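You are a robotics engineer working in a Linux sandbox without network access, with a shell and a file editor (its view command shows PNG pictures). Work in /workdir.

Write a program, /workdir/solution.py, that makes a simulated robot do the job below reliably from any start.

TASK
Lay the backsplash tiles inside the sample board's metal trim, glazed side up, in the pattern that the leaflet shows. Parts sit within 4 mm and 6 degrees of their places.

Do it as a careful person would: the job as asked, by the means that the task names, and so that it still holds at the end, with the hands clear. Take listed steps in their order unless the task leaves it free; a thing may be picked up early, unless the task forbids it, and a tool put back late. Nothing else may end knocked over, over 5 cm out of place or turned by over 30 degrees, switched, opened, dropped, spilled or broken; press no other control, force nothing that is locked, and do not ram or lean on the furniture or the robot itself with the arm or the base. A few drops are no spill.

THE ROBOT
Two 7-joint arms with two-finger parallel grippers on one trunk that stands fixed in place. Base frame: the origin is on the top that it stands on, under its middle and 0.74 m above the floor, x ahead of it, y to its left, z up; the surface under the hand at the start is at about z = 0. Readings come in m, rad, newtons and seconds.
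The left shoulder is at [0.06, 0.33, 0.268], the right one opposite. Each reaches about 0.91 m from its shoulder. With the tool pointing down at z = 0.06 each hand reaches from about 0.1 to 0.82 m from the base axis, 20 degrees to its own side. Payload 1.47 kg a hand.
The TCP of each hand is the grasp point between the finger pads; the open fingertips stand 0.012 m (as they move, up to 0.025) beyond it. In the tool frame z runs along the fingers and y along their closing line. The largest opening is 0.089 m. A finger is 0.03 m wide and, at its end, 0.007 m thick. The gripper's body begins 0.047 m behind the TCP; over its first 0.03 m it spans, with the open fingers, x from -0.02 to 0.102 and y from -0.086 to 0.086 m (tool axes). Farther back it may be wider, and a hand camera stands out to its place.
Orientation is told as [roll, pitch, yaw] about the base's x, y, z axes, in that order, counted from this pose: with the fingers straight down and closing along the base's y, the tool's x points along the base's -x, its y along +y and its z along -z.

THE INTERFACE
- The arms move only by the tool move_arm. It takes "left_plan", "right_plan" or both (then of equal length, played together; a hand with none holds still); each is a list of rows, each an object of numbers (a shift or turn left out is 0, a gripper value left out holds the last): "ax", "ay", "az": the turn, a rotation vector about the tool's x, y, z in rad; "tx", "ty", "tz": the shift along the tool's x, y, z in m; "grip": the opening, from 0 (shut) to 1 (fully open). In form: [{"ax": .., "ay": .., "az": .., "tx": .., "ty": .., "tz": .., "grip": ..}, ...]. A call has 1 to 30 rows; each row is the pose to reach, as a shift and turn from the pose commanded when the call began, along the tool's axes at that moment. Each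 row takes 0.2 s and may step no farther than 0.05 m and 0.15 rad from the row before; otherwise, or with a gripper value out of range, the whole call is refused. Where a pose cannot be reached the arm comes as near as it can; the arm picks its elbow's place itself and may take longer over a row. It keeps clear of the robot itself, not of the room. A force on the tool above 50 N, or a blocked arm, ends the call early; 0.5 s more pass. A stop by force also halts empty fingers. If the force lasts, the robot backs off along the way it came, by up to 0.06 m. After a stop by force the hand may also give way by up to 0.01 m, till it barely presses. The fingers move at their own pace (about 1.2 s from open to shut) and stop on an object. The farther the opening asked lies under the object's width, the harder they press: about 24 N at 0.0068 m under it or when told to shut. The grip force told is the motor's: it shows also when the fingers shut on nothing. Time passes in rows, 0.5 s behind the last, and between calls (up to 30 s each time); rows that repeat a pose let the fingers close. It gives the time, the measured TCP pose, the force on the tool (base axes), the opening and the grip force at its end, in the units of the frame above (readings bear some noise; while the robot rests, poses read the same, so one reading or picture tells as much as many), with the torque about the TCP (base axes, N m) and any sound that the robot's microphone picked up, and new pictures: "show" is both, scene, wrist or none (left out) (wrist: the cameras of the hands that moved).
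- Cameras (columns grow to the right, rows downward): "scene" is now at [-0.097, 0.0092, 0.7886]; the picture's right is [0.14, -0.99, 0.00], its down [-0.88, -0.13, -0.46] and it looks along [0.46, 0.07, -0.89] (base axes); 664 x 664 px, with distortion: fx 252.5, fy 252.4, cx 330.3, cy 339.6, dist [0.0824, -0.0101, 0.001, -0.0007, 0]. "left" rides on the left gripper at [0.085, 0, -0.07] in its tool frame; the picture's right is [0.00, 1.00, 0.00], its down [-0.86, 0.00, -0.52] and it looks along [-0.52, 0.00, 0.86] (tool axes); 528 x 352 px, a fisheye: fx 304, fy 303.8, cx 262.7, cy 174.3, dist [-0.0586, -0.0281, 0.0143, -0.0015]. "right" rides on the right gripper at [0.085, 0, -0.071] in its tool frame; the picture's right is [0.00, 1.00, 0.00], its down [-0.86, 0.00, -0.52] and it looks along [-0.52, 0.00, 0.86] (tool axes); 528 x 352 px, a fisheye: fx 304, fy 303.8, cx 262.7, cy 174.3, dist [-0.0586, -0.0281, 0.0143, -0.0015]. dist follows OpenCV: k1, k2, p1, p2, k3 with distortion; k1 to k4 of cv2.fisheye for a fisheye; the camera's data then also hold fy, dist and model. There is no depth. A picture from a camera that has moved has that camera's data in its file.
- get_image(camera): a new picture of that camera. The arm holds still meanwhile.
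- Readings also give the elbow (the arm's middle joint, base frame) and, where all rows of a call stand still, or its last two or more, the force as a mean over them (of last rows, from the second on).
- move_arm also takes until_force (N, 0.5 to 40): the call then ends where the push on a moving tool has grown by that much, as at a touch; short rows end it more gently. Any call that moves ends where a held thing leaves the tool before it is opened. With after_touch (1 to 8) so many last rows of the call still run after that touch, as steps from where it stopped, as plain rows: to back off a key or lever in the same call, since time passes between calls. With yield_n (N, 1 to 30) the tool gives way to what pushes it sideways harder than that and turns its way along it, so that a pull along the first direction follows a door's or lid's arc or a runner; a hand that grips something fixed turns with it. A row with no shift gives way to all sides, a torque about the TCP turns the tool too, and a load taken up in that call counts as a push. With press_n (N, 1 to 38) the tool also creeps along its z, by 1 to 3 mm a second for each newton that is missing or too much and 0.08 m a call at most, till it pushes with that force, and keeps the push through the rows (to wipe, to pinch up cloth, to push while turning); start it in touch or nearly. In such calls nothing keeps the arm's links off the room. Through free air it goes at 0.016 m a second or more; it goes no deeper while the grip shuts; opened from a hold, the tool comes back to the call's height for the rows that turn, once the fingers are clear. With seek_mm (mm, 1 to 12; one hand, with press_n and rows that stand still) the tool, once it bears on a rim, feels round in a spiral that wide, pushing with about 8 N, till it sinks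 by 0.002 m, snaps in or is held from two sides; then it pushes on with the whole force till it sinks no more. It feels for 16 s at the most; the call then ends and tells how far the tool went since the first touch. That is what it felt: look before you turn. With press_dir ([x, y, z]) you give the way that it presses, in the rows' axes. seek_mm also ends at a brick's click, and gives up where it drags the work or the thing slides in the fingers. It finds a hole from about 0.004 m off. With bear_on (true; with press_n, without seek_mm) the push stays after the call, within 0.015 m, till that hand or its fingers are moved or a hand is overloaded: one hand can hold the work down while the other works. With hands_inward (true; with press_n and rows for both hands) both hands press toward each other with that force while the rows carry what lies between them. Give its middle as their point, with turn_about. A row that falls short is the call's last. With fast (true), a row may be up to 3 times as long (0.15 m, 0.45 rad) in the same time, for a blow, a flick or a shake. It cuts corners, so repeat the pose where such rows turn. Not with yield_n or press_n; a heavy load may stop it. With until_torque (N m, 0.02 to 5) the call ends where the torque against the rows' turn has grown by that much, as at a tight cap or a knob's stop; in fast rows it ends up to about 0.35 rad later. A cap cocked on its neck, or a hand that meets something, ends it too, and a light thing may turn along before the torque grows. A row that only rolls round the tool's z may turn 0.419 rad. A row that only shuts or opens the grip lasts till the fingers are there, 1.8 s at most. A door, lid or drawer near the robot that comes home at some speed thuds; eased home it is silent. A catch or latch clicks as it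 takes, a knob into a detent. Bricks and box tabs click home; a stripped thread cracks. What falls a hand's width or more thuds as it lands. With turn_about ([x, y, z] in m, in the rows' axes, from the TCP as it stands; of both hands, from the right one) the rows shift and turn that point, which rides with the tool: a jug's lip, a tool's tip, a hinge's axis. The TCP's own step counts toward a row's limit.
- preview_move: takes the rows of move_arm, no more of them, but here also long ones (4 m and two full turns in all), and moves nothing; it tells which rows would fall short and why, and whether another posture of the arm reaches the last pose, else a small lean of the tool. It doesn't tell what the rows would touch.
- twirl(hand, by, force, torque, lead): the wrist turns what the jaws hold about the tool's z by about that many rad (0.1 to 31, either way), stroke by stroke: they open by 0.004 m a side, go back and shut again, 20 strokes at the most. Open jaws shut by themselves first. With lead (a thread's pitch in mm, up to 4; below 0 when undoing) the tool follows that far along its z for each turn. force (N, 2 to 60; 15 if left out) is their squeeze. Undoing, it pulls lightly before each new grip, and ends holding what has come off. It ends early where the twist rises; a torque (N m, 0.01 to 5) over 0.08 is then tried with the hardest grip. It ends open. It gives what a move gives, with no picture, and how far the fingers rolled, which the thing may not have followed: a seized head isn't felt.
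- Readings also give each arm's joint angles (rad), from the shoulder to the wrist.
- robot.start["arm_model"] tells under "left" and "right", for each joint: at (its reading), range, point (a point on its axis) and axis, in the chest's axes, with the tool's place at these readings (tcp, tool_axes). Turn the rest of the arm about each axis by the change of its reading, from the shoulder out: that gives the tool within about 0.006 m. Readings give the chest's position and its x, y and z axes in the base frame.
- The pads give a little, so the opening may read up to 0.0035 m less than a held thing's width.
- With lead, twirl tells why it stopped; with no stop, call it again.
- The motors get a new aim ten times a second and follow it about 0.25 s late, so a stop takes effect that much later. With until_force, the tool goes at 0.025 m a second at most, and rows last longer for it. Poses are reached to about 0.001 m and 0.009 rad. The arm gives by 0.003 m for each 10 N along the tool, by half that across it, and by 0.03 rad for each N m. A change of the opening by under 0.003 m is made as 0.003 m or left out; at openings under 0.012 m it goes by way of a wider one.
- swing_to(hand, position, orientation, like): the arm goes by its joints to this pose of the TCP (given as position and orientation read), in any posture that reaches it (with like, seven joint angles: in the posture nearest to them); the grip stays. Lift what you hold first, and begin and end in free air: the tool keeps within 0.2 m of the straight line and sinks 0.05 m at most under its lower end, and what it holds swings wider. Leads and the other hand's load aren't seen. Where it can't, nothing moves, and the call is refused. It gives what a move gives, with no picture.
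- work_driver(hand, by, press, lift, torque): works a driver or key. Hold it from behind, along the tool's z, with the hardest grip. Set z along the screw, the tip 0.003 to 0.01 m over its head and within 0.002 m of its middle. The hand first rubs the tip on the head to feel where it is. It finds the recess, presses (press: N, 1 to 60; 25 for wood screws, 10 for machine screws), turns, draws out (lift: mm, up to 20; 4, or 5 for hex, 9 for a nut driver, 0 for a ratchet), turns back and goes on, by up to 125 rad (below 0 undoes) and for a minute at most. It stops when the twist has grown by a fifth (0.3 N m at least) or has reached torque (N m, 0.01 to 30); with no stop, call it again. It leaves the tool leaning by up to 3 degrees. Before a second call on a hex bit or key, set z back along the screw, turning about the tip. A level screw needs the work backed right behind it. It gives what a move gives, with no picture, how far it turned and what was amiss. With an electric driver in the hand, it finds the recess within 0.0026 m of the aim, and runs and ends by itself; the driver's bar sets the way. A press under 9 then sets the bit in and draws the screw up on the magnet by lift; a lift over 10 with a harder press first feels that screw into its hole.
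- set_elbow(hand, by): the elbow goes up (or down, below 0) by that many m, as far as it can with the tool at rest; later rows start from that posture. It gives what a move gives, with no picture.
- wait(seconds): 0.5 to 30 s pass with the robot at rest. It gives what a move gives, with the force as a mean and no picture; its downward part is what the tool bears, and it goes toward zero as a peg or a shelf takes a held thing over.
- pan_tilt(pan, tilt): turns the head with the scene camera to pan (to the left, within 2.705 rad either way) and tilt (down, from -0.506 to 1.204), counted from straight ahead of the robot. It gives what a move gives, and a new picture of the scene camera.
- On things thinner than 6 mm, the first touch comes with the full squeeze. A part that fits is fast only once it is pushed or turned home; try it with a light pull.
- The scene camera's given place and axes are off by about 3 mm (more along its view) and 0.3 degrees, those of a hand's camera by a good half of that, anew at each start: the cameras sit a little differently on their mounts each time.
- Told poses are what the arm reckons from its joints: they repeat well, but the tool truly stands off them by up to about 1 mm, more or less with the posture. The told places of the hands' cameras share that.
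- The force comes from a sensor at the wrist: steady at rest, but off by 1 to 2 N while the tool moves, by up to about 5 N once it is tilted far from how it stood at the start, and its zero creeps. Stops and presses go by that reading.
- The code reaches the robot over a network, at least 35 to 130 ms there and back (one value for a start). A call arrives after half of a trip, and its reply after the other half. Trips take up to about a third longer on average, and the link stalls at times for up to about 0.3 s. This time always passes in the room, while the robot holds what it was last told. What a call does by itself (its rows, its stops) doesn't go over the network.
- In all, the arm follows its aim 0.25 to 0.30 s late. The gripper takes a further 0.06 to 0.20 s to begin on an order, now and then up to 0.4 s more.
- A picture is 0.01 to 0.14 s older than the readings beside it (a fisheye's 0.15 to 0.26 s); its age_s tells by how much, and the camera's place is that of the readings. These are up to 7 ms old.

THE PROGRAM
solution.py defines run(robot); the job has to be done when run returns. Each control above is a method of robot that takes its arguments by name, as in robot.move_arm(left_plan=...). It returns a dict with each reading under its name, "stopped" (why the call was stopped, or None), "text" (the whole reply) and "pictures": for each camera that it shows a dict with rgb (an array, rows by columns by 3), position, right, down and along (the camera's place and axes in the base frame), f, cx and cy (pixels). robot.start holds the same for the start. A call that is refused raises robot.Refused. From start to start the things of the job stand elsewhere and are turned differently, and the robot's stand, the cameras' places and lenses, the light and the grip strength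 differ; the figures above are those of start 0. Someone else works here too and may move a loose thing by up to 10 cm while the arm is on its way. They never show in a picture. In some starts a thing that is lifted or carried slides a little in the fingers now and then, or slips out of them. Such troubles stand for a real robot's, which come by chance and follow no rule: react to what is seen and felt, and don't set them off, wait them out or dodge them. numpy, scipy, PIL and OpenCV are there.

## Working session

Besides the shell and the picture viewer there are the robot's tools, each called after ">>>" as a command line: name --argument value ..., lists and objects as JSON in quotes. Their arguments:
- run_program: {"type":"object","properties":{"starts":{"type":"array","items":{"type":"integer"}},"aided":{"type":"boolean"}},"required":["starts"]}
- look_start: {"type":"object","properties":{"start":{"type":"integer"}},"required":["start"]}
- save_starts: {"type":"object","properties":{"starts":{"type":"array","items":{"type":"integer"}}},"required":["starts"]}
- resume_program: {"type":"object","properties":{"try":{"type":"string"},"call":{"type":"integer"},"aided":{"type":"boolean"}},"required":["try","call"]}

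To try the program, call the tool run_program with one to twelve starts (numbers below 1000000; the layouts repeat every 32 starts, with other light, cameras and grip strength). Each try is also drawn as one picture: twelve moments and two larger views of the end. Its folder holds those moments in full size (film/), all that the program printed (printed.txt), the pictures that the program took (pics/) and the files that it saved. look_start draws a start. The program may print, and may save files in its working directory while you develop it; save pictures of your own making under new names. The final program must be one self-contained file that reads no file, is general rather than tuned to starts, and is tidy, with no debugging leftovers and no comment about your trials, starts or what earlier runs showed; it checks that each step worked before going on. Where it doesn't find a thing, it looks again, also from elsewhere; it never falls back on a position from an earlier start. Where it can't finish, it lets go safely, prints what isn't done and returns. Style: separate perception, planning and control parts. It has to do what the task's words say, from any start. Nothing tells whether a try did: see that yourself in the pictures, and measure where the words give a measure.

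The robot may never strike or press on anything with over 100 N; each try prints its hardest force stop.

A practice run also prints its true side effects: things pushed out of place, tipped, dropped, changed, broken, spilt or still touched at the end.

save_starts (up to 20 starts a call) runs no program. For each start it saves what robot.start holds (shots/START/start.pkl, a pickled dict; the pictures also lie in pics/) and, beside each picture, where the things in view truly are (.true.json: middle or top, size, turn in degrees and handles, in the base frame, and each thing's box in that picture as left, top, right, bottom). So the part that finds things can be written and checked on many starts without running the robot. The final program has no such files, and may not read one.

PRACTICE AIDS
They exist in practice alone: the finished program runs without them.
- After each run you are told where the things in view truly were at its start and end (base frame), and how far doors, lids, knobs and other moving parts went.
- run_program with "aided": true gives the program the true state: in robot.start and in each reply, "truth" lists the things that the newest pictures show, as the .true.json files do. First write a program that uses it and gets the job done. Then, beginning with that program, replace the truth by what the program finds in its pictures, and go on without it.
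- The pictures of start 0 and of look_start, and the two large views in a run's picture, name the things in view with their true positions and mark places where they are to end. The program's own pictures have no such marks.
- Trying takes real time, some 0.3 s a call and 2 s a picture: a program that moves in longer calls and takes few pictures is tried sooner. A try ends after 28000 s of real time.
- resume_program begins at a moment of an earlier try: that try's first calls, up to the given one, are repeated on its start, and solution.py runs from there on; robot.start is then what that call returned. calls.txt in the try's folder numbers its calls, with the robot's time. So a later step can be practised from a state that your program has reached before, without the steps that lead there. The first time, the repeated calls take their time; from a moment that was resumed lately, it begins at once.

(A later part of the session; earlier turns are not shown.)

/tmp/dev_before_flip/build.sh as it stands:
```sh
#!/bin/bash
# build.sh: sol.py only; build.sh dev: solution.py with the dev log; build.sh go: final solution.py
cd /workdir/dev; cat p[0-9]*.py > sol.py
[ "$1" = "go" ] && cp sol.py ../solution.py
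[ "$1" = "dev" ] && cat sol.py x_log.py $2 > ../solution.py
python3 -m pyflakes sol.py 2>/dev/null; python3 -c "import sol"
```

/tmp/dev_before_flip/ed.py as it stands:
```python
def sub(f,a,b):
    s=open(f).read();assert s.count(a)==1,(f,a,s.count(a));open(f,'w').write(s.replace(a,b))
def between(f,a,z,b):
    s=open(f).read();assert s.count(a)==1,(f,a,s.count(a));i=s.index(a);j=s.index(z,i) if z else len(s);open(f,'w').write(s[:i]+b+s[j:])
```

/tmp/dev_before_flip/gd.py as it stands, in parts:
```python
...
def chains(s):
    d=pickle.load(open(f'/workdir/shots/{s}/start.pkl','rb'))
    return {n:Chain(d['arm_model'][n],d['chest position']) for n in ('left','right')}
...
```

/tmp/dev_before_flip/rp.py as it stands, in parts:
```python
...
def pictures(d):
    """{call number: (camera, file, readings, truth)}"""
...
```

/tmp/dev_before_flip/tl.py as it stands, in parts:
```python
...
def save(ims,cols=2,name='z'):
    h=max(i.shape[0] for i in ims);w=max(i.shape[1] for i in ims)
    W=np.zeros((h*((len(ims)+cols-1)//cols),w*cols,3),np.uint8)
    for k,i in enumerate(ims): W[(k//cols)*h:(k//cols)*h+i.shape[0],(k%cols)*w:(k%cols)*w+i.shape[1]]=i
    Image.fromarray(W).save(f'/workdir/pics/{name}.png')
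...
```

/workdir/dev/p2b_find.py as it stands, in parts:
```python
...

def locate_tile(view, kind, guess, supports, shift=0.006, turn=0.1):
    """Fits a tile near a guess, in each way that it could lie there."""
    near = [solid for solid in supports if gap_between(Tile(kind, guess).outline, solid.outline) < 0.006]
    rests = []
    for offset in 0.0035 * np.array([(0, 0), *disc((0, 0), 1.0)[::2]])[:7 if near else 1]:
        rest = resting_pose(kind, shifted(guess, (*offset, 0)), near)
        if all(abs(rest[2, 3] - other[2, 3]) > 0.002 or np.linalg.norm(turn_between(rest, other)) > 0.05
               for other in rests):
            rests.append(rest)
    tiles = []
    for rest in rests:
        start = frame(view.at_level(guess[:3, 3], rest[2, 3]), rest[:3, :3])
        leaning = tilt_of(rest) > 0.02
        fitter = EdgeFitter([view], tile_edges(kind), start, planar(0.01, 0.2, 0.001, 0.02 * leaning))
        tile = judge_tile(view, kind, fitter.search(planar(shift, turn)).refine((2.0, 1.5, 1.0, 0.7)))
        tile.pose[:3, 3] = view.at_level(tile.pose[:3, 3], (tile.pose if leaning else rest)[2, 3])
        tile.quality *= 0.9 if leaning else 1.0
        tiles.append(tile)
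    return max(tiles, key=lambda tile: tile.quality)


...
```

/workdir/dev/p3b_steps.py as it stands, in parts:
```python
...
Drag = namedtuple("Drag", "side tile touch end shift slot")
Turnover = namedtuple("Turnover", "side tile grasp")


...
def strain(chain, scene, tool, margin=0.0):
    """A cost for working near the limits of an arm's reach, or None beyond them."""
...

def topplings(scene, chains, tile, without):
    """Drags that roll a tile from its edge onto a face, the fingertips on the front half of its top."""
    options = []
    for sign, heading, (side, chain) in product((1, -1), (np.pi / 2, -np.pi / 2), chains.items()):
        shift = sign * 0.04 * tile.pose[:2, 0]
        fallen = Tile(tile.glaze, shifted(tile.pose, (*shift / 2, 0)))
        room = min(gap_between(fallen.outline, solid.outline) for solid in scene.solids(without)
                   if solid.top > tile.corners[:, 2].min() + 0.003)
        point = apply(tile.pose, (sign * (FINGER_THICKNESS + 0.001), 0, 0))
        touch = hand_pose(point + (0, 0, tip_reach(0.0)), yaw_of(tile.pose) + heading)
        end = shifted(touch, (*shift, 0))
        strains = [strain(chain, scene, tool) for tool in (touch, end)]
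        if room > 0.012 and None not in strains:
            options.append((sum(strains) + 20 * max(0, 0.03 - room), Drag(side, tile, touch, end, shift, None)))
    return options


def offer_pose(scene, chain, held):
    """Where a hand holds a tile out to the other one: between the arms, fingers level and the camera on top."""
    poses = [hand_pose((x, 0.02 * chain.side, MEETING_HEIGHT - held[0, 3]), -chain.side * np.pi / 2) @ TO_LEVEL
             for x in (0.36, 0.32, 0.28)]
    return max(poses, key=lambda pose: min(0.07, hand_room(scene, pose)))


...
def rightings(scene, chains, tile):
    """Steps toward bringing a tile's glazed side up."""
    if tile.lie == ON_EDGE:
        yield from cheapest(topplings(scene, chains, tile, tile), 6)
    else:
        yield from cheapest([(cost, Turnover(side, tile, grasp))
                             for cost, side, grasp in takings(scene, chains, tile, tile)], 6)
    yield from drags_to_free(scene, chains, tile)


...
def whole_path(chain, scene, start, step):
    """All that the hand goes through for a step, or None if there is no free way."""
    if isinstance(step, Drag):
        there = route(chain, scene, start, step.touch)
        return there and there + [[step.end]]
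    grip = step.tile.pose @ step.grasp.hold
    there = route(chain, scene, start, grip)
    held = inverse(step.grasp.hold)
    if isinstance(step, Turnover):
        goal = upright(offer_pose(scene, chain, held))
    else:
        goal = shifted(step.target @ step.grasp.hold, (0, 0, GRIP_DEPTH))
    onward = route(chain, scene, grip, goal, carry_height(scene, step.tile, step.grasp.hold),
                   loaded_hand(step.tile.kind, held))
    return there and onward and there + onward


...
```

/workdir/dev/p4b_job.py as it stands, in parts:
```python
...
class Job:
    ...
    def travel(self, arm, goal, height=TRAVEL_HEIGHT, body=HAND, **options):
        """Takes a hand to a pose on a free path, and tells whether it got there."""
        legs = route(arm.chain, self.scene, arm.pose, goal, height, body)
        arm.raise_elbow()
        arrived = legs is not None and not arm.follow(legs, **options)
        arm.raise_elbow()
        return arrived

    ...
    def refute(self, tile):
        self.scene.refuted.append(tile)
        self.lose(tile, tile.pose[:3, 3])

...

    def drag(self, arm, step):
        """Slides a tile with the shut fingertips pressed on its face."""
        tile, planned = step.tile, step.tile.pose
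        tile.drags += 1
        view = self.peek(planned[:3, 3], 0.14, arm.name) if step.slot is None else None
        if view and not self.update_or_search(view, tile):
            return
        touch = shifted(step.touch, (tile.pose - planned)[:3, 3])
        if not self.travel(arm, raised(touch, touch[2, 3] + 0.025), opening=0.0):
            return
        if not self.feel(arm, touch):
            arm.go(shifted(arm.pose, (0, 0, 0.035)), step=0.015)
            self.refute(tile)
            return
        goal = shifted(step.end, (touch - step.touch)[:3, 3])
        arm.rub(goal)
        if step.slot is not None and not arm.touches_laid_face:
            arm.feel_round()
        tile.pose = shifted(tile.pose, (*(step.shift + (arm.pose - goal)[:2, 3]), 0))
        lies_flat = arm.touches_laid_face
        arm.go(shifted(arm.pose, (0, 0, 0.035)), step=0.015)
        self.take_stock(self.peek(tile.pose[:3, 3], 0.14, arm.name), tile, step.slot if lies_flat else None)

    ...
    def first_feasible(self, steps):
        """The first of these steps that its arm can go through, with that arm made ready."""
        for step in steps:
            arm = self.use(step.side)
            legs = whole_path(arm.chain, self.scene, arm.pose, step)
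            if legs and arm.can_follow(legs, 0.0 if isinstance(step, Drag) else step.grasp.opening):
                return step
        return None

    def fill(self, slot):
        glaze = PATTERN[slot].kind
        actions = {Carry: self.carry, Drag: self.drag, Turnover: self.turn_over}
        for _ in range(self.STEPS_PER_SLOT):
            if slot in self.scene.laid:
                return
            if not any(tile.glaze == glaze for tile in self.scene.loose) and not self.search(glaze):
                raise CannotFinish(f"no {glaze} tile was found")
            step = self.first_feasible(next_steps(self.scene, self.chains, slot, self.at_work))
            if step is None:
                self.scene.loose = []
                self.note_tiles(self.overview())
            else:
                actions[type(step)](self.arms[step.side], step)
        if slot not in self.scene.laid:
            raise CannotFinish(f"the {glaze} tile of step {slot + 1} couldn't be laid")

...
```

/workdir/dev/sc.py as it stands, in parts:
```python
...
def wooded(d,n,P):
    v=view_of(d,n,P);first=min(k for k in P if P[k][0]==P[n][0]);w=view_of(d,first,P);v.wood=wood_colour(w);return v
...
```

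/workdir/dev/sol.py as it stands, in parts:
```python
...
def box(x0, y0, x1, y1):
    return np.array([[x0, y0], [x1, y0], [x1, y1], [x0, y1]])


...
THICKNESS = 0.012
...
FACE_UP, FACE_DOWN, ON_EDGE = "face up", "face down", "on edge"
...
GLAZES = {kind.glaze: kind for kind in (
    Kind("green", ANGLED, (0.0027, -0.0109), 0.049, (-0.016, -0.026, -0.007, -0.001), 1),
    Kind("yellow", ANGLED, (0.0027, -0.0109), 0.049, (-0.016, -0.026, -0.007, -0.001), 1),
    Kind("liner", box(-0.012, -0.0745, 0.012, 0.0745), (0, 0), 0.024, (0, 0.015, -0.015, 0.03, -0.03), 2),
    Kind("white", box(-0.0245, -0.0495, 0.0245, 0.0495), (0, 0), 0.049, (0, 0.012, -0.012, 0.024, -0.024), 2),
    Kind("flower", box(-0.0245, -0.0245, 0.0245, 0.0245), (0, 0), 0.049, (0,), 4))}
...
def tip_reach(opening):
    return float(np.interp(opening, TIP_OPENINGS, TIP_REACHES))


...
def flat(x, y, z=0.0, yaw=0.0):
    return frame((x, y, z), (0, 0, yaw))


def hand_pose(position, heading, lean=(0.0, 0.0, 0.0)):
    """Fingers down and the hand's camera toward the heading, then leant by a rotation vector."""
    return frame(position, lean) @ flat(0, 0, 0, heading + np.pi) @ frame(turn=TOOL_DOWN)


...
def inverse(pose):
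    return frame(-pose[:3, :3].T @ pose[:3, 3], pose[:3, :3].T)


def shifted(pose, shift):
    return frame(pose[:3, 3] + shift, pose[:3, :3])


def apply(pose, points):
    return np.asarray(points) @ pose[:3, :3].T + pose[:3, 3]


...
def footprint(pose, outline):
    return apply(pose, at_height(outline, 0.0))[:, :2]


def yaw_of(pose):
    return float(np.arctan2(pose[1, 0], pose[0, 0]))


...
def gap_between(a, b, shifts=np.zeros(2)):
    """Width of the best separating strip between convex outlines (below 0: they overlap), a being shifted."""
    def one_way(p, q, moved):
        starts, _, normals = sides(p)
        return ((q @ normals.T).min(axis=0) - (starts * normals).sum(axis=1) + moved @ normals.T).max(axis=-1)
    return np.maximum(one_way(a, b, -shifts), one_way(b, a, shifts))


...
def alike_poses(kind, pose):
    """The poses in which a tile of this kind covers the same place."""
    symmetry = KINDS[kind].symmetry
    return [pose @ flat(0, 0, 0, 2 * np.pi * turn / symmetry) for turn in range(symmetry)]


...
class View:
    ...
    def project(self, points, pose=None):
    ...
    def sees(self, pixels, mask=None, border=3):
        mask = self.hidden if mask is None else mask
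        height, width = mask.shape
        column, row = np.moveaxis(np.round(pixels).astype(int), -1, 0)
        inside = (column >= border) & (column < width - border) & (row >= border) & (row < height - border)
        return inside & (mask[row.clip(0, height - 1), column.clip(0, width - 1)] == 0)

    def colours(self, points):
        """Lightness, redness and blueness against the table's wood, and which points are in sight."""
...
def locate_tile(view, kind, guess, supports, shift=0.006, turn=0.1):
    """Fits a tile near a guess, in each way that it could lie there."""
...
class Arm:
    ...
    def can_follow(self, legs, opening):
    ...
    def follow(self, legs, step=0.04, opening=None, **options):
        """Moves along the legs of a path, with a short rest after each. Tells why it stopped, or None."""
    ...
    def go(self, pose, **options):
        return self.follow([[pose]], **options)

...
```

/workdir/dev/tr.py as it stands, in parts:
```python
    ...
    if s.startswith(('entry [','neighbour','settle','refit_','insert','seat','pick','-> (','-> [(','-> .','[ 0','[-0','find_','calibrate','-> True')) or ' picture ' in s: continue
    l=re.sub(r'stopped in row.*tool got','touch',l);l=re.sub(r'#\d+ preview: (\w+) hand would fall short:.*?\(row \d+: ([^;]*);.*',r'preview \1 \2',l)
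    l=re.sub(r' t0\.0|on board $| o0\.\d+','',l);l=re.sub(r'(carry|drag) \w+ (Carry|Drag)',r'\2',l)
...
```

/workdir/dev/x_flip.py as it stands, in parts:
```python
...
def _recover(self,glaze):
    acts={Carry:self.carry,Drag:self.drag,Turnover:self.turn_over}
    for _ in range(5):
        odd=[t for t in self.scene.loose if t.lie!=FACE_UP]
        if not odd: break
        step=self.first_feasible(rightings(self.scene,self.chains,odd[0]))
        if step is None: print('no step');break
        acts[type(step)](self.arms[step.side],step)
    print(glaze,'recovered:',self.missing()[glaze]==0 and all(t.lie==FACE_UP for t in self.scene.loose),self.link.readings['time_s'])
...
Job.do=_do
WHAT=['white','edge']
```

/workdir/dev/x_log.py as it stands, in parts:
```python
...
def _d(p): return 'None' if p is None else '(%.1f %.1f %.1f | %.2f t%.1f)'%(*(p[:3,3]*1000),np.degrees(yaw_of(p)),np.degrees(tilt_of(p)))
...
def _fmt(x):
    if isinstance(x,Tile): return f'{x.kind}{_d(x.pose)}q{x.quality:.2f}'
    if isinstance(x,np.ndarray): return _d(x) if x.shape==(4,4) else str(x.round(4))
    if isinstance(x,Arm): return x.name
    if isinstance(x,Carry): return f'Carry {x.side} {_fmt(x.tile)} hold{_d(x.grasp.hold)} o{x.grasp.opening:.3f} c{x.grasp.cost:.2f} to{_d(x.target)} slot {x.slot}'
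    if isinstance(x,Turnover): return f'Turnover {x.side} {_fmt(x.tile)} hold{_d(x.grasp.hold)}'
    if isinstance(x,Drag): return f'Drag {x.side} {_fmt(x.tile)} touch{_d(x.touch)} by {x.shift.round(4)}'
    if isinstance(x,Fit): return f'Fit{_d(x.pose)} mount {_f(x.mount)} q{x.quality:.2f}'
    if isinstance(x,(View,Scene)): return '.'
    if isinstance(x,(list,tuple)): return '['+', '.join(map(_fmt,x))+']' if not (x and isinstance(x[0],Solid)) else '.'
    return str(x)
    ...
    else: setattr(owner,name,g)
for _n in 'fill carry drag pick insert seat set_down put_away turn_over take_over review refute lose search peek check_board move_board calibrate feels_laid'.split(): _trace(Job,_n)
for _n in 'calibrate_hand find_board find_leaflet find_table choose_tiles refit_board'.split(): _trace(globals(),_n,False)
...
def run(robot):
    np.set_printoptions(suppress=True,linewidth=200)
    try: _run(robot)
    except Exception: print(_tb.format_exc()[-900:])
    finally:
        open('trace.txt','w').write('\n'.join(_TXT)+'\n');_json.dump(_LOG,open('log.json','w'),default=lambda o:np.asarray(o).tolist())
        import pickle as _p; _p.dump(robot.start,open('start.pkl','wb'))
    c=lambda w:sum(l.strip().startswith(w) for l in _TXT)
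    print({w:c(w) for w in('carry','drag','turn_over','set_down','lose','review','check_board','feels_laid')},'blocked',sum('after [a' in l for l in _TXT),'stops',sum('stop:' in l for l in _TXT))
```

>>> run_program --starts '[0,2]'

```text
start 0: the program ran to its end; ended at 357 s after 203 calls; force stops 0; side effects: none; picture: runs/016_start0/film.png
truly, at the start (base frame, m): tile sample board middle [0.276, 0.047, 0.015], turned 178.0 degrees; angled tile middle [0.375, -0.184, 0.006], turned -20.0 degrees; angled tile middle [0.535, 0.438, 0.006], turned -91.0 degrees; liner tile middle [0.264, -0.367, 0.006], turned -92.0 degrees; mini subway tile middle [0.232, 0.308, 0.006], turned -126.0 degrees; mini subway tile middle [0.243, -0.222, 0.006], turned -87.0 degrees; flower tile middle [0.516, 0.342, 0.006], turned -92.0 degrees; mini subway tile middle [0.408, 0.296, 0.006], turned 129.0 degrees; mini subway tile middle [0.481, -0.161, 0.006], turned 26.0 degrees; liner tile middle [0.439, 0.557, 0.006], turned -136.0 degrees; angled tile middle [0.444, -0.333, 0.006], turned -36.0 degrees; angled tile middle [0.17, 0.431, 0.006], turned -72.0 degrees; leaflet middle [0.667, 0.072, 0.133], turned -90.0 degrees
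truly, at the end (base frame, m): tile sample board middle [0.276, 0.047, 0.015], turned 178.0 degrees; angled tile middle [0.375, -0.184, 0.006], turned -20.0 degrees; angled tile middle [0.535, 0.438, 0.006], turned -91.0 degrees; liner tile middle [0.264, -0.367, 0.006], turned -92.0 degrees; mini subway tile middle [0.232, 0.308, 0.006], turned -126.0 degrees; mini subway tile middle [0.243, -0.222, 0.006], turned -87.0 degrees; flower tile middle [0.516, 0.342, 0.006], turned -92.0 degrees; mini subway tile middle [0.299, -0.115, 0.006], turned -97.0 degrees; mini subway tile middle [0.481, -0.161, 0.006], turned 26.0 degrees; liner tile middle [0.12, -0.099, 0.006], turned 88.0 degrees; angled tile middle [0.444, -0.333, 0.006], turned -36.0 degrees; angled tile middle [0.17, 0.431, 0.006], turned -72.0 degrees
white spoilt: ['white face down(298.5 -114.3 12.0 | 83.43 t0.0)q0.87'] 108.7
white recovered: True 173.4
edge: (120.0 -85.0 24.0 | 88.47 t0.0) ['liner on edge(119.9 -84.7 24.0 | 88.39 t0.0)q0.89']
liner recovered: False 350.4
All tiles are laid.
{'carry': 0, 'drag': 5, 'turn_over': 2, 'set_down': 2, 'lose': 7, 'review': 0, 'check_board': 0, 'feels_laid': 0} blocked 0 stops 13

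start 2: the program ran to its end; ended at 271 s after 136 calls; force stops 0; side effects: none; picture: runs/016_start2/film.png
truly, at the start (base frame, m): tile sample board middle [0.324, 0.109, 0.015], turned -94.0 degrees; angled tile middle [0.254, -0.185, 0.006], turned -61.0 degrees; angled tile middle [0.472, 0.446, 0.006], turned -103.0 degrees; liner tile middle [0.441, -0.348, 0.006], turned 33.0 degrees; mini subway tile middle [0.325, 0.378, 0.006], turned -110.0 degrees; mini subway tile middle [0.261, -0.347, 0.006], turned 23.0 degrees; flower tile middle [0.524, 0.054, 0.006], turned 126.0 degrees; mini subway tile middle [0.484, 0.355, 0.006], turned -97.0 degrees; mini subway tile middle [0.423, -0.122, 0.006], turned 87.0 degrees; liner tile middle [0.478, 0.572, 0.006], turned -60.0 degrees; angled tile middle [0.566, -0.225, 0.006], turned -64.0 degrees; angled tile middle [0.153, 0.494, 0.006], turned -26.0 degrees; leaflet middle [0.681, 0.07, 0.133], turned -89.0 degrees
truly, at the end (base frame, m): tile sample board middle [0.324, 0.109, 0.015], turned -94.0 degrees; angled tile middle [0.254, -0.185, 0.006], turned -61.0 degrees; angled tile middle [0.472, 0.446, 0.006], turned -103.0 degrees; liner tile middle [0.163, -0.009, 0.006], turned 167.0 degrees; mini subway tile middle [0.325, 0.378, 0.006], turned -110.0 degrees; mini subway tile middle [0.261, -0.347, 0.006], turned 23.0 degrees; flower tile middle [0.524, 0.054, 0.006], turned 126.0 degrees; mini subway tile middle [0.484, 0.355, 0.006], turned -97.0 degrees; mini subway tile middle [0.359, -0.125, 0.006], turned 87.0 degrees; liner tile middle [0.478, 0.572, 0.006], turned -60.0 degrees; angled tile middle [0.566, -0.225, 0.006], turned -64.0 degrees; angled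 tile middle [0.153, 0.494, 0.006], turned -26.0 degrees
white spoilt: ['white face down(356.9 -124.0 12.0 | 86.77 t0.0)q0.89'] 110.5
white recovered: True 174.5
edge: (150.0 -5.0 24.0 | 167.61 t0.0) ['liner on edge(148.8 -6.7 24.0 | 167.36 t0.0)q0.76']
liner recovered: True 265.8
All tiles are laid.
{'carry': 0, 'drag': 1, 'turn_over': 2, 'set_down': 2, 'lose': 3, 'review': 0, 'check_board': 0, 'feels_laid': 0} blocked 0 stops 2
```

```bash
cd /workdir && mkdir -p keep/r16 && for s in 0 2; do cp -r runs/016_start$s keep/r16/$s; done; grep -v "picture\|^ *-> \.$" keep/r16/0/trace.txt | sed -n '22,200p' | sed 's/stopped in row.*tool got/touch/' | cut -c1-210
```

```text
  update flower (516.1 342.1 12.0 | 88.15 t0.0) -> flower(516.1 342.1 12.0 | 88.15 t0.0)q0.00 on board 
  settle 0 [-0.  -0.3  0.5][0.2 0.  0.3] -> [-0.  -0.3  0.5][0.2 0.  0.3]
 -> (18.1 -0.0 14.7 | -90.00 t0.0)
 take_over right left white#(408.4 295.7 12.0 | 128.69 t0.0)q0.97 (18.1 -0.0 14.7 | -90.00 t0.0)
  #37 set_elbow right [-0.161, -0.653, -0.305, 2.286, -0.188, 1.482, 0.204] -> [-0.424, -0.618, -0.122, 2.29, -0.073, 1.463, 0.079] 1.2s time_s: 68.4 left_position: [0.36, 0.0202, 0.1323] left_orie
  settle 0 [0.5 0.4 0.3][ 0. -0. -0.] -> [0.5 0.4 0.3][ 0. -0. -0.]
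 -> True
 put_away right white(408.4 295.7 12.0 | 128.69 t0.0)q0.97 (-18.7 0.2 15.4 | -89.99 t0.1)
  set_down right white(408.4 295.7 12.0 | 128.69 t0.0)q0.97 (-18.7 0.2 15.4 | -89.99 t0.1) (300.0 -115.0 12.0 | -96.31 t0.0)
   #48 stop: touch [0.2808, -0.1132, 0.0281] F [0.5, 0.2, 0.4] T [0.01, 0.06, 0.0] w 0.0493 []
   lose white(299.5 -115.2 12.0 | -96.37 t0.0)q0.97 [ 0.2995 -0.1152  0.012 ]
    search white [ 0.2995 -0.1152  0.012 ]
     peek [ 0.2995 -0.1152  0.012 ] 0.2
     choose_tiles  -> [white face down(298.5 -114.3 12.0 | 83.43 t0.0)q0.87]
    -> True
#56 set_elbow right [-0.169, -0.646, -0.304, 2.286, -0.183, 1.482, 0.206] -> [-0.408, -0.616, -0.136, 2.292, -0.08, 1.463, 0.091] 1.1s time_s: 114.0 left_position: [0.3076, 0.4993, 0.3293] left_o
turn_over left Turnover left white face down(298.5 -114.3 12.0 | 83.43 t0.0)q0.87 hold(0.0 18.0 15.1 | 90.00 t0.0)
 pick left white face down(298.5 -114.3 12.0 | 83.43 t0.0)q0.87 [(0.0 18.0 15.1 | 90.00 t0.0), 0.063, 0.0]
  update white face down (298.5 -114.3 12.0 | 83.43 t0.0) -> white face down(301.1 -116.7 12.0 | 83.25 t0.0)q0.82 on board 
  update green (375.6 -182.6 12.0 | -19.90 t0.0) -> green(375.9 -184.9 12.0 | -20.07 t0.0)q0.00 on board 
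  settle 2 [-1.2  0.2 -0.3][-0.1  0.3 -0. ] -> [ 1.2 -0.2  0.6][ 0.4  0.2 -0. ]
 -> (-18.9 0.0 14.7 | 90.00 t0.0)
 take_over right left white face down(301.1 -116.7 12.0 | 83.25 t0.0)q0.87 (-18.9 0.0 14.7 | 90.00 t0.0)
  settle 2 [0.2 0.8 0.3][-0.   0.2  0.2] -> [ 0.2  0.5 -0.7][-0.2 -0.  -0. ]
 -> True
 put_away right white(301.1 -116.7 12.0 | 83.25 t0.0)q0.87 (18.4 0.8 16.0 | 89.70 t0.3)
  set_down right white(301.1 -116.7 12.0 | 83.25 t0.0)q0.87 (18.4 0.8 16.0 | 89.70 t0.3) (300.0 -115.0 12.0 | 83.25 t0.0)
   #80 stop: touch [0.3188, -0.1171, 0.0289] F [-0.1, 0.4, 0.9] T [-0.1, -0.05, 0.01] w 0.0488 []
   update white (300.6 -114.0 12.0 | 83.19 t0.0) -> white(298.4 -114.0 12.0 | 82.85 t0.0)q0.95 on board 
pick left liner(439.0 561.2 12.0 | 44.47 t0.0)q0.97 [(0.0 30.0 20.7 | 90.00 t0.0), 0.038, 0.44999999999999996]
 update liner (439.0 561.2 12.0 | 44.47 t0.0) -> liner(440.0 557.3 12.0 | 43.47 t0.0)q0.86 on board 
 update yellow (535.5 440.5 12.0 | -90.67 t0.0) -> yellow(535.6 437.3 12.0 | -92.02 t0.0)q0.00 on board 
 settle 0 [0.5 0.2 0.7][ 0.2 -0.3 -0.1] -> [0.5 0.2 0.7][ 0.2 -0.3 -0.1]
-> (-30.4 0.0 19.9 | 90.00 t0.0)
settle 5 [-0.5 -0.4  0.1][ 0.1 -0.1  0. ] -> [-0.6  0.1  0.1][ 0.2 -0.1  0.2]
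settle 5 [-0.  -0.2  0.5][-0.2 -0.2  0.2] -> [-0.2 -0.   0.5][0.4 0.2 0.1]
edge grip 0.012
#112 set_elbow left [-0.351, -0.483, 0.822, 2.601, 0.442, 0.932, -1.433] -> [0.087, -0.36, 0.396, 2.615, 0.185, 0.867, -1.229] 1.2s time_s: 232.2 left_position: [0.3599, 0.1706, 0.1495] left_o
#115 set_elbow right [0.705, -0.604, 0.574, 2.92, 0.45, 0.794, 0.899] -> [0.843, -0.571, 0.417, 2.929, 0.326, 0.764, 0.991] 1.1s time_s: 243.2 left_position: [0.3071, 0.4978, 0.3315] left_o
#116 stop: touch [0.1553, -0.0856, 0.0367] F [-0.3, 0.7, 0.2] T [-0.09, -0.08, 0.01] w 0.012 []
#121 set_elbow right [0.168, -0.745, -0.515, 2.279, -0.34, 1.539, 0.387] -> [-0.133, -0.66, -0.326, 2.288, -0.199, 1.487, 0.225] 1.2s time_s: 254.5 left_position: [0.3071, 0.4978, 0.3315] left_o
lose liner on edge(440.0 557.3 12.0 | 43.47 t0.0)q0.97 [ 0.12  -0.085  0.024]
 search liner [ 0.12  -0.085  0.024]
  peek [ 0.12  -0.085  0.024] 0.2
   #125 set_elbow right [-0.133, -0.66, -0.326, 2.288, -0.199, 1.487, 0.225] -> [-0.387, -0.623, -0.15, 2.292, -0.087, 1.466, 0.101] 1.4s time_s: 255.9 left_position: [0.3071, 0.4978, 0.3315] left_o
   #128 set_elbow right [0.677, -0.925, 0.565, 2.74, 0.461, 1.276, -0.44] -> [0.988, -0.82, 0.311, 2.761, 0.243, 1.189, -0.227] 1.2s time_s: 261.2 left_position: [0.3071, 0.4978, 0.3315] left_o
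  choose_tiles  -> [liner on edge(119.9 -84.7 24.0 | 88.39 t0.0)q0.89]
 -> True
#130 set_elbow right [0.988, -0.82, 0.311, 2.761, 0.243, 1.189, -0.227] -> [1.138, -0.794, 0.178, 2.765, 0.136, 1.169, -0.129] 2.2s time_s: 263.4 left_position: [0.3071, 0.4978, 0.3315] left_o
drag right Drag right liner on edge(119.9 -84.7 24.0 | 88.39 t0.0)q0.89 touch(119.6 -92.7 48.4 | -1.61 t0.0) by [-0.0011 -0.04  ]
 peek [ 0.1199 -0.0847  0.024 ] 0.14 right
 update liner on edge (119.9 -84.7 24.0 | 88.39 t0.0) -> liner on edge(119.4 -84.7 24.0 | 88.41 t0.0)q0.89 on board 
 #136 stop: touch [0.1198, -0.0925, 0.0484] F [-0.3, -0.2, 0.8] T [-0.03, -0.09, 0.01] w 0.0 []
 #137 stop: None [0.1176, -0.1324, 0.0361] F [-0.5, 0.3, 0.1] T [-0.06, -0.06, 0.01] w 0.0 []
 peek [ 0.1178 -0.1244  0.024 ] 0.14 right
  #139 set_elbow right [1.007, -0.771, 0.436, 3.131, 0.433, 0.777, 1.038] -> [1.117, -0.749, 0.269, 3.142, 0.271, 0.747, 1.143] 1.0s time_s: 275.9 left_position: [0.3071, 0.4978, 0.3315] left_o
 update liner on edge (117.8 -124.4 24.0 | 88.41 t0.0) -> liner on edge(112.9 -110.2 24.0 | 110.38 t0.0)q0.11 on board 
 refute liner on edge(117.8 -124.4 24.0 | 88.41 t0.0)q0.89
  lose liner on edge(117.8 -124.4 24.0 | 88.41 t0.0)q0.89 [ 0.1178 -0.1244  0.024 ]
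   search liner [ 0.1178 -0.1244  0.024 ]
    peek [ 0.1178 -0.1244  0.024 ] 0.2
    choose_tiles  -> [liner on edge(119.9 -84.7 24.0 | 88.36 t0.0)q0.92]
   -> True
drag right Drag right liner on edge(119.9 -84.7 24.0 | 88.36 t0.0)q0.92 touch(119.7 -92.7 48.4 | -1.64 t0.0) by [-0.0011 -0.04  ]
 peek [ 0.1199 -0.0847  0.024 ] 0.14 right
 update liner on edge (119.9 -84.7 24.0 | 88.36 t0.0) -> liner on edge(119.7 -84.2 24.0 | 88.39 t0.0)q0.88 on board 
 #151 stop: touch [0.1196, -0.0927, 0.0486] F [0.0, 0.5, 0.2] T [-0.05, -0.02, 0.02] w 0.0 []
 #152 stop: None [0.1183, -0.1322, 0.0345] F [-0.3, 0.2, -0.1] T [-0.05, -0.06, 0.01] w 0.0 []
 peek [ 0.1185 -0.1242  0.024 ] 0.14 right
 update liner on edge (118.5 -124.2 24.0 | 88.39 t0.0) -> liner on edge(112.8 -110.2 24.0 | 110.48 t0.0)q0.05 on board 
 refute liner on edge(118.5 -124.2 24.0 | 88.39 t0.0)q0.92
  lose liner on edge(118.5 -124.2 24.0 | 88.39 t0.0)q0.92 [ 0.1185 -0.1242  0.024 ]
   search liner [ 0.1185 -0.1242  0.024 ]
    peek [ 0.1185 -0.1242  0.024 ] 0.2
    choose_tiles  -> [liner on edge(119.7 -84.7 24.0 | 88.36 t0.0)q0.92]
   -> True
drag right Drag right liner on edge(119.7 -84.7 24.0 | 88.36 t0.0)q0.92 touch(119.5 -92.7 48.4 | -1.64 t0.0) by [-0.0011 -0.04  ]
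 peek [ 0.1197 -0.0847  0.024 ] 0.14 right
 update liner on edge (119.7 -84.7 24.0 | 88.36 t0.0) -> liner on edge(119.9 -84.4 24.0 | 88.34 t0.0)q0.89 on board 
 #165 stop: touch [0.1198, -0.0926, 0.0486] F [-0.5, 0.3, 0.9] T [-0.08, -0.07, 0.01] w 0.0 []
 #166 stop: None [0.1191, -0.1315, 0.0351] F [-0.5, 0.4, 0.1] T [-0.08, -0.08, 0.0] w 0.0 []
 peek [ 0.1193 -0.1235  0.024 ] 0.14 right
 update liner on edge (119.3 -123.5 24.0 | 88.34 t0.0) -> liner on edge(128.5 -110.3 24.0 | 104.14 t0.0)q0.02 on board 
 refute liner on edge(119.3 -123.5 24.0 | 88.34 t0.0)q0.92
  lose liner on edge(119.3 -123.5 24.0 | 88.34 t0.0)q0.92 [ 0.1193 -0.1235  0.024 ]
   search liner [ 0.1193 -0.1235  0.024 ]
    peek [ 0.1193 -0.1235  0.024 ] 0.2
    choose_tiles  -> [liner on edge(119.9 -84.4 24.0 | 88.44 t0.0)q0.91]
   -> True
drag right Drag right liner on edge(119.9 -84.4 24.0 | 88.44 t0.0)q0.91 touch(119.7 -92.4 48.4 | -1.56 t0.0) by [-0.0011 -0.04  ]
 peek [ 0.1199 -0.0844  0.024 ] 0.14 right
 update liner on edge (119.9 -84.4 24.0 | 88.44 t0.0) -> liner on edge(119.9 -83.8 24.0 | 88.45 t0.0)q0.88 on board 
 #179 stop: touch [0.1198, -0.0911, 0.0483] F [-0.3, 0.6, 0.2] T [-0.09, -0.06, 0.03] w 0.0 []
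 #180 stop: None [0.1189, -0.1317, 0.0349] F [-0.2, 0.5, -0.1] T [-0.08, -0.04, 0.02] w 0.0 []
 peek [ 0.1191 -0.1237  0.024 ] 0.14 right
 update liner on edge (119.1 -123.7 24.0 | 88.45 t0.0) -> liner on edge(116.4 -109.6 24.0 | 109.68 t0.0)q0.05 on board 
 refute liner on edge(119.1 -123.7 24.0 | 88.45 t0.0)q0.91
  lose liner on edge(119.1 -123.7 24.0 | 88.45 t0.0)q0.91 [ 0.1191 -0.1237  0.024 ]
   search liner [ 0.1191 -0.1237  0.024 ]
    peek [ 0.1191 -0.1237  0.024 ] 0.2
    choose_tiles  -> [liner on edge(119.9 -84.3 24.0 | 88.37 t0.0)q0.92]
   -> True
drag right Drag right liner on edge(119.9 -84.3 24.0 | 88.37 t0.0)q0.92 touch(119.7 -92.3 48.4 | -1.63 t0.0) by [-0.0011 -0.04  ]
 peek [ 0.1199 -0.0843  0.024 ] 0.14 right
 update liner on edge (119.9 -84.3 24.0 | 88.37 t0.0) -> liner on edge(119.3 -83.4 24.0 | 88.45 t0.0)q0.88 on board 
 #193 stop: touch [0.119, -0.0906, 0.0483] F [-1.1, -2.4, 6.3] T [-0.05, -0.09, 0.03] w 0.0 []
 #194 stop: None [0.1181, -0.1322, 0.0349] F [-0.6, 0.3, -0.3] T [-0.04, -0.1, 0.02] w 0.0 []
 peek [ 0.1183 -0.1242  0.024 ] 0.14 right
 update liner on edge (118.3 -124.2 24.0 | 88.45 t0.0) -> liner on edge(130.2 -119.8 24.0 | 88.39 t0.0)q0.06 on board 
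 refute liner on edge(118.3 -124.2 24.0 | 88.45 t0.0)q0.92
  lose liner on edge(118.3 -124.2 24.0 | 88.45 t0.0)q0.92 [ 0.1183 -0.1242  0.024 ]
   search liner [ 0.1183 -0.1242  0.024 ]
    peek [ 0.1183 -0.1242  0.024 ] 0.2
    choose_tiles  -> [liner face down(119.4 -98.0 12.0 | 88.44 t0.0)q0.84]
   -> True
#203 set_elbow right [0.26, -0.777, -0.569, 2.272, -0.386, 1.566, 0.436] -> [-0.229, -0.639, -0.264, 2.292, -0.157, 1.477, 0.175] 1.4s time_s: 356.6 left_position: [0.3071, 0.4978, 0.3315] left_o
```

View /workdir/runs/016_start0/film.png

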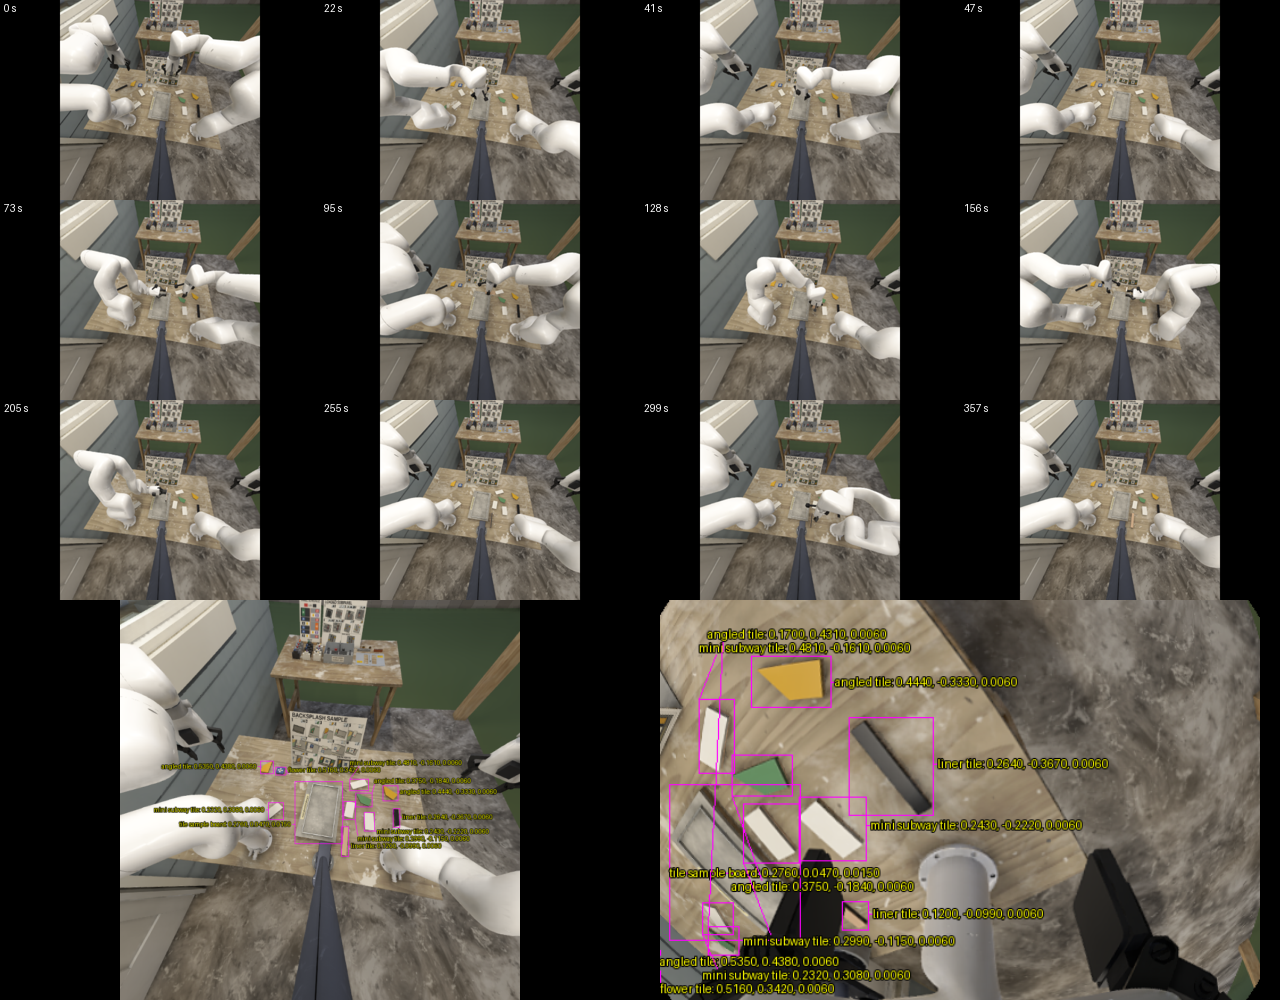

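```bash
cd /workdir/dev && python3 - <<'E'
from sc import *
ims=[]
for s,pose in ((0,flat(.1199,-.0847,.024,np.radians(88.4))),(2,flat(.1488,-.0067,.024,np.radians(167.4)))):
    d=f'../keep/r16/{s}';P=pictures(d)
    n0=[int(l.split()[0][1:]) for l in open(d+'/trace.txt').read().split('edge grip')[1].split('Drag')[0].splitlines() if ' picture ' in l]
    n0.append(min(k for k in P if k>n0[-1]))
    for n in n0:
        v=wooded(d,n,P)
        if not v.sees(v.project(pose[:3,3][None]))[0]: continue
        t=locate_tile(v,'liner on edge',pose,[],0.006,0.1)
        out=[]
        for sg in (-1,1):
            o=[]
            for x,z in ((0.0062,0),(0.0048,-0.012)):
                c,seen=v.colours(apply(t.pose,[(sg*x,y,z) for y in np.linspace(-.06,.06,25)]));o.append(np.median(c[seen],0) if seen.any() else None)
            out.append(o)
        print(s,n,P[n][0],round(t.quality,2),'eye',apply(inverse(t.pose),v.origin),out)
        px=v.project(pose[:3,3]).astype(int);im=cv2.getRectSubPix(v.rgb,(200,200),tuple(map(float,px)));ims.append(im.astype(np.uint8))
save(ims,5)
E
```

```text
0 119 right 0.44 eye [ 0.   -0.12  0.18] [[array([-0.46,  0.01,  0.  ], dtype=float32), array([-0.76, -0.01,  0.05], dtype=float32)], [array([ 0.03,  0.05, -0.  ], dtype=float32), array([-0.28,  0.05,  0.01], dtype=float32)]]
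0 122 scene 0.77 eye [0.08 0.22 0.76] [[array([-0.27,  0.  ,  0.03], dtype=float32), array([-0.51,  0.  ,  0.04], dtype=float32)], [array([-0.17,  0.03,  0.03], dtype=float32), array([-0.17,  0.03,  0.03], dtype=float32)]]
0 129 right 0.88 eye [ 0.08 -0.01  0.25] [[array([-0.39,  0.01,  0.  ], dtype=float32), array([-1.18, -0.08,  0.18], dtype=float32)], [array([-0.03,  0.06, -0.  ], dtype=float32), array([-0.48,  0.12, -0.09], dtype=float32)]]
0 134 right 0.89 eye [ 0.09 -0.02  0.19] [[array([-0.37,  0.01,  0.01], dtype=float32), array([-1.33, -0.08,  0.18], dtype=float32)], [array([-0.03,  0.06, -0.01], dtype=float32), array([-0.61,  0.14, -0.13], dtype=float32)]]
2 111 left 0.79 eye [-0.   -0.12  0.18] [[array([0.05, 0.06, 0.01], dtype=float32), array([-0.26,  0.05,  0.03], dtype=float32)], [array([-0.57,  0.  ,  0.01], dtype=float32), array([-0.75, -0.02,  0.07], dtype=float32)]]
2 114 scene 0.07 eye [0.24 0.03 0.77] [[array([-0.2 ,  0.02,  0.  ], dtype=float32), array([-0.1 ,  0.02,  0.02], dtype=float32)], [array([-0.44, -0.  ,  0.07], dtype=float32), array([-0.53, -0.02,  0.09], dtype=float32)]]
2 121 left 0.76 eye [-0.04  0.07  0.25] [[array([0.01, 0.06, 0.01], dtype=float32), array([-0.01,  0.06,  0.  ], dtype=float32)], [array([-0.6 ,  0.01,  0.  ], dtype=float32), array([-0.94, -0.06,  0.14], dtype=float32)]]
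2 125 left 0.76 eye [-0.04  0.08  0.19] [[array([ 0.  ,  0.07, -0.  ], dtype=float32), array([-0.07,  0.07, -0.01], dtype=float32)], [array([-0.51,  0.01,  0.  ], dtype=float32), array([-1.13, -0.09,  0.18], dtype=float32)]]
```

View /workdir/pics/z.png

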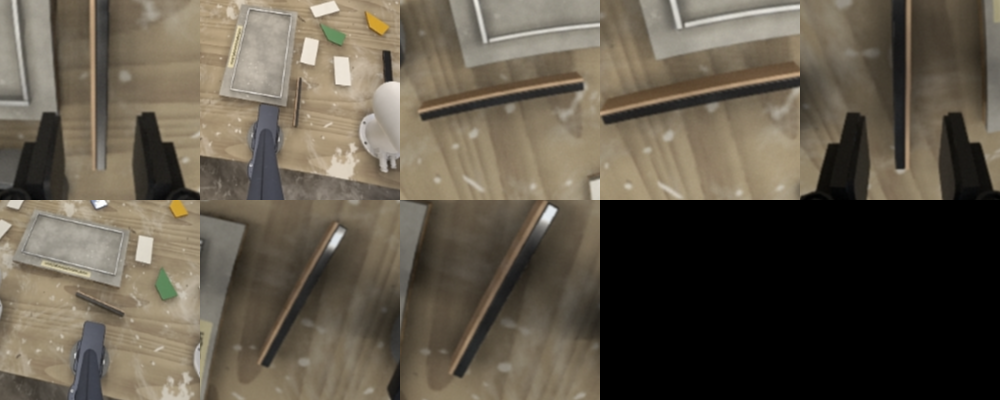

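```bash
cd /workdir/dev && python3 - <<'E'
from ed import *
f='p2b_find.py'
sub(f,'''        tiles.append(tile)
    return max(tiles, key=lambda tile: tile.quality)
''','''        if tile.lie == ON_EDGE:
            tile.pose = max(alike_poses(kind, tile.pose), key=lambda pose: redness_beside(view, pose))
        tiles.append(tile)
    return max(tiles, key=lambda tile: tile.quality)
''')
sub(f,"def locate_tile(",'''def redness_beside(view, pose):
    """How red the +x side of a tile on its edge is. Such a tile's frame has the unglazed back there."""
    colour, _ = view.colours(apply(pose, [(THICKNESS / 2, y, 0) for y in np.linspace(-0.06, 0.06, 25)]))
    return np.median(colour[:, 1])


def locate_tile(''')
f='p3b_steps.py'
sub(f,'''Turnover = namedtuple("Turnover", "side tile grasp")
''','''Toppling = namedtuple("Toppling", "side tile touch end")
Turnover = namedtuple("Turnover", "side tile grasp")
''')
between(f,"def topplings(","def offer_pose(",'''def topplings(scene, chains, tile, without):
    """Pushes that tip a tile from its edge onto a face, at best onto its back, each with its cost."""
    solids, options = scene.solids(without), []
    for sign, heading, (side, chain) in product((1, -1), (np.pi / 2, -np.pi / 2), chains.items()):
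        fallen = footprint(tile.pose @ flat(sign * 0.018, 0), GLAZES[tile.glaze].outline)
        room = min(gap_between(fallen, solid.outline) for solid in solids if solid.top > tile.top - 0.02)
        start, end = (apply(tile.pose, (sign * x, 0, -0.007)) for x in (-0.022, 0.008))
        swept = footprint(tile.pose @ flat(sign * -0.007, 0), box(-0.025, -0.018, 0.025, 0.018))
        free = all(solid.top < start[2] - 0.002 or gap_between(swept, solid.outline) > 0 for solid in solids)
        tools = [hand_pose(tip + (0, 0, tip_reach(0.0)), yaw_of(tile.pose) + heading) for tip in (start, end)]
        strains = [strain(chain, scene, tool) for tool in tools]
        if room > 0.003 and free and None not in strains:
            options.append((sum(strains) + 3 * (sign < 0), Toppling(side, tile, *tools)))
    return options


''')
sub(f,"    if isinstance(step, Drag):\n        there","    if isinstance(step, (Drag, Toppling)):\n        there")
f='p4b_job.py'
sub(f,"arm.can_follow(legs, 0.0 if isinstance(step, Drag) else step.grasp.opening)","arm.can_follow(legs, 0.0 if isinstance(step, (Drag, Toppling)) else step.grasp.opening)")
sub(f,"Drag: self.drag, Turnover","Drag: self.drag, Toppling: self.topple, Turnover")
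sub(f,"    def drag(self, arm, step):",'''    def topple(self, arm, step):
        """Tips a tile that stands on its edge over with the shut fingertips, and looks how it lies then."""
        if self.travel(arm, shifted(step.touch, (0, 0, 0.02)), opening=0.0):
            arm.follow([[step.touch], [step.end]], step=0.005, until_force=4)
            arm.go(shifted(arm.pose, (0, 0, 0.035)), step=0.015)
        self.refute(step.tile)

    def drag(self, arm, step):''')
f='x_log.py'
sub(f,"turn_over take_over","turn_over topple take_over")
sub(f,"    if isinstance(x,Turnover):","    if isinstance(x,Toppling): return f'Toppling {x.side} {_fmt(x.tile)} from{_d(x.touch)} to{_d(x.end)}'\n    if isinstance(x,Turnover):")
sub(f,"'turn_over','set_down'","'turn_over','topple','set_down'")
f='x_flip.py'
sub(f,"Turnover:self.turn_over}","Turnover:self.turn_over,Toppling:self.topple}")
sub(f,"WHAT=['white','edge']","WHAT=['edge','flower','yellow']")
E
./build.sh dev x_flip.py
```

```text
(no output)
```

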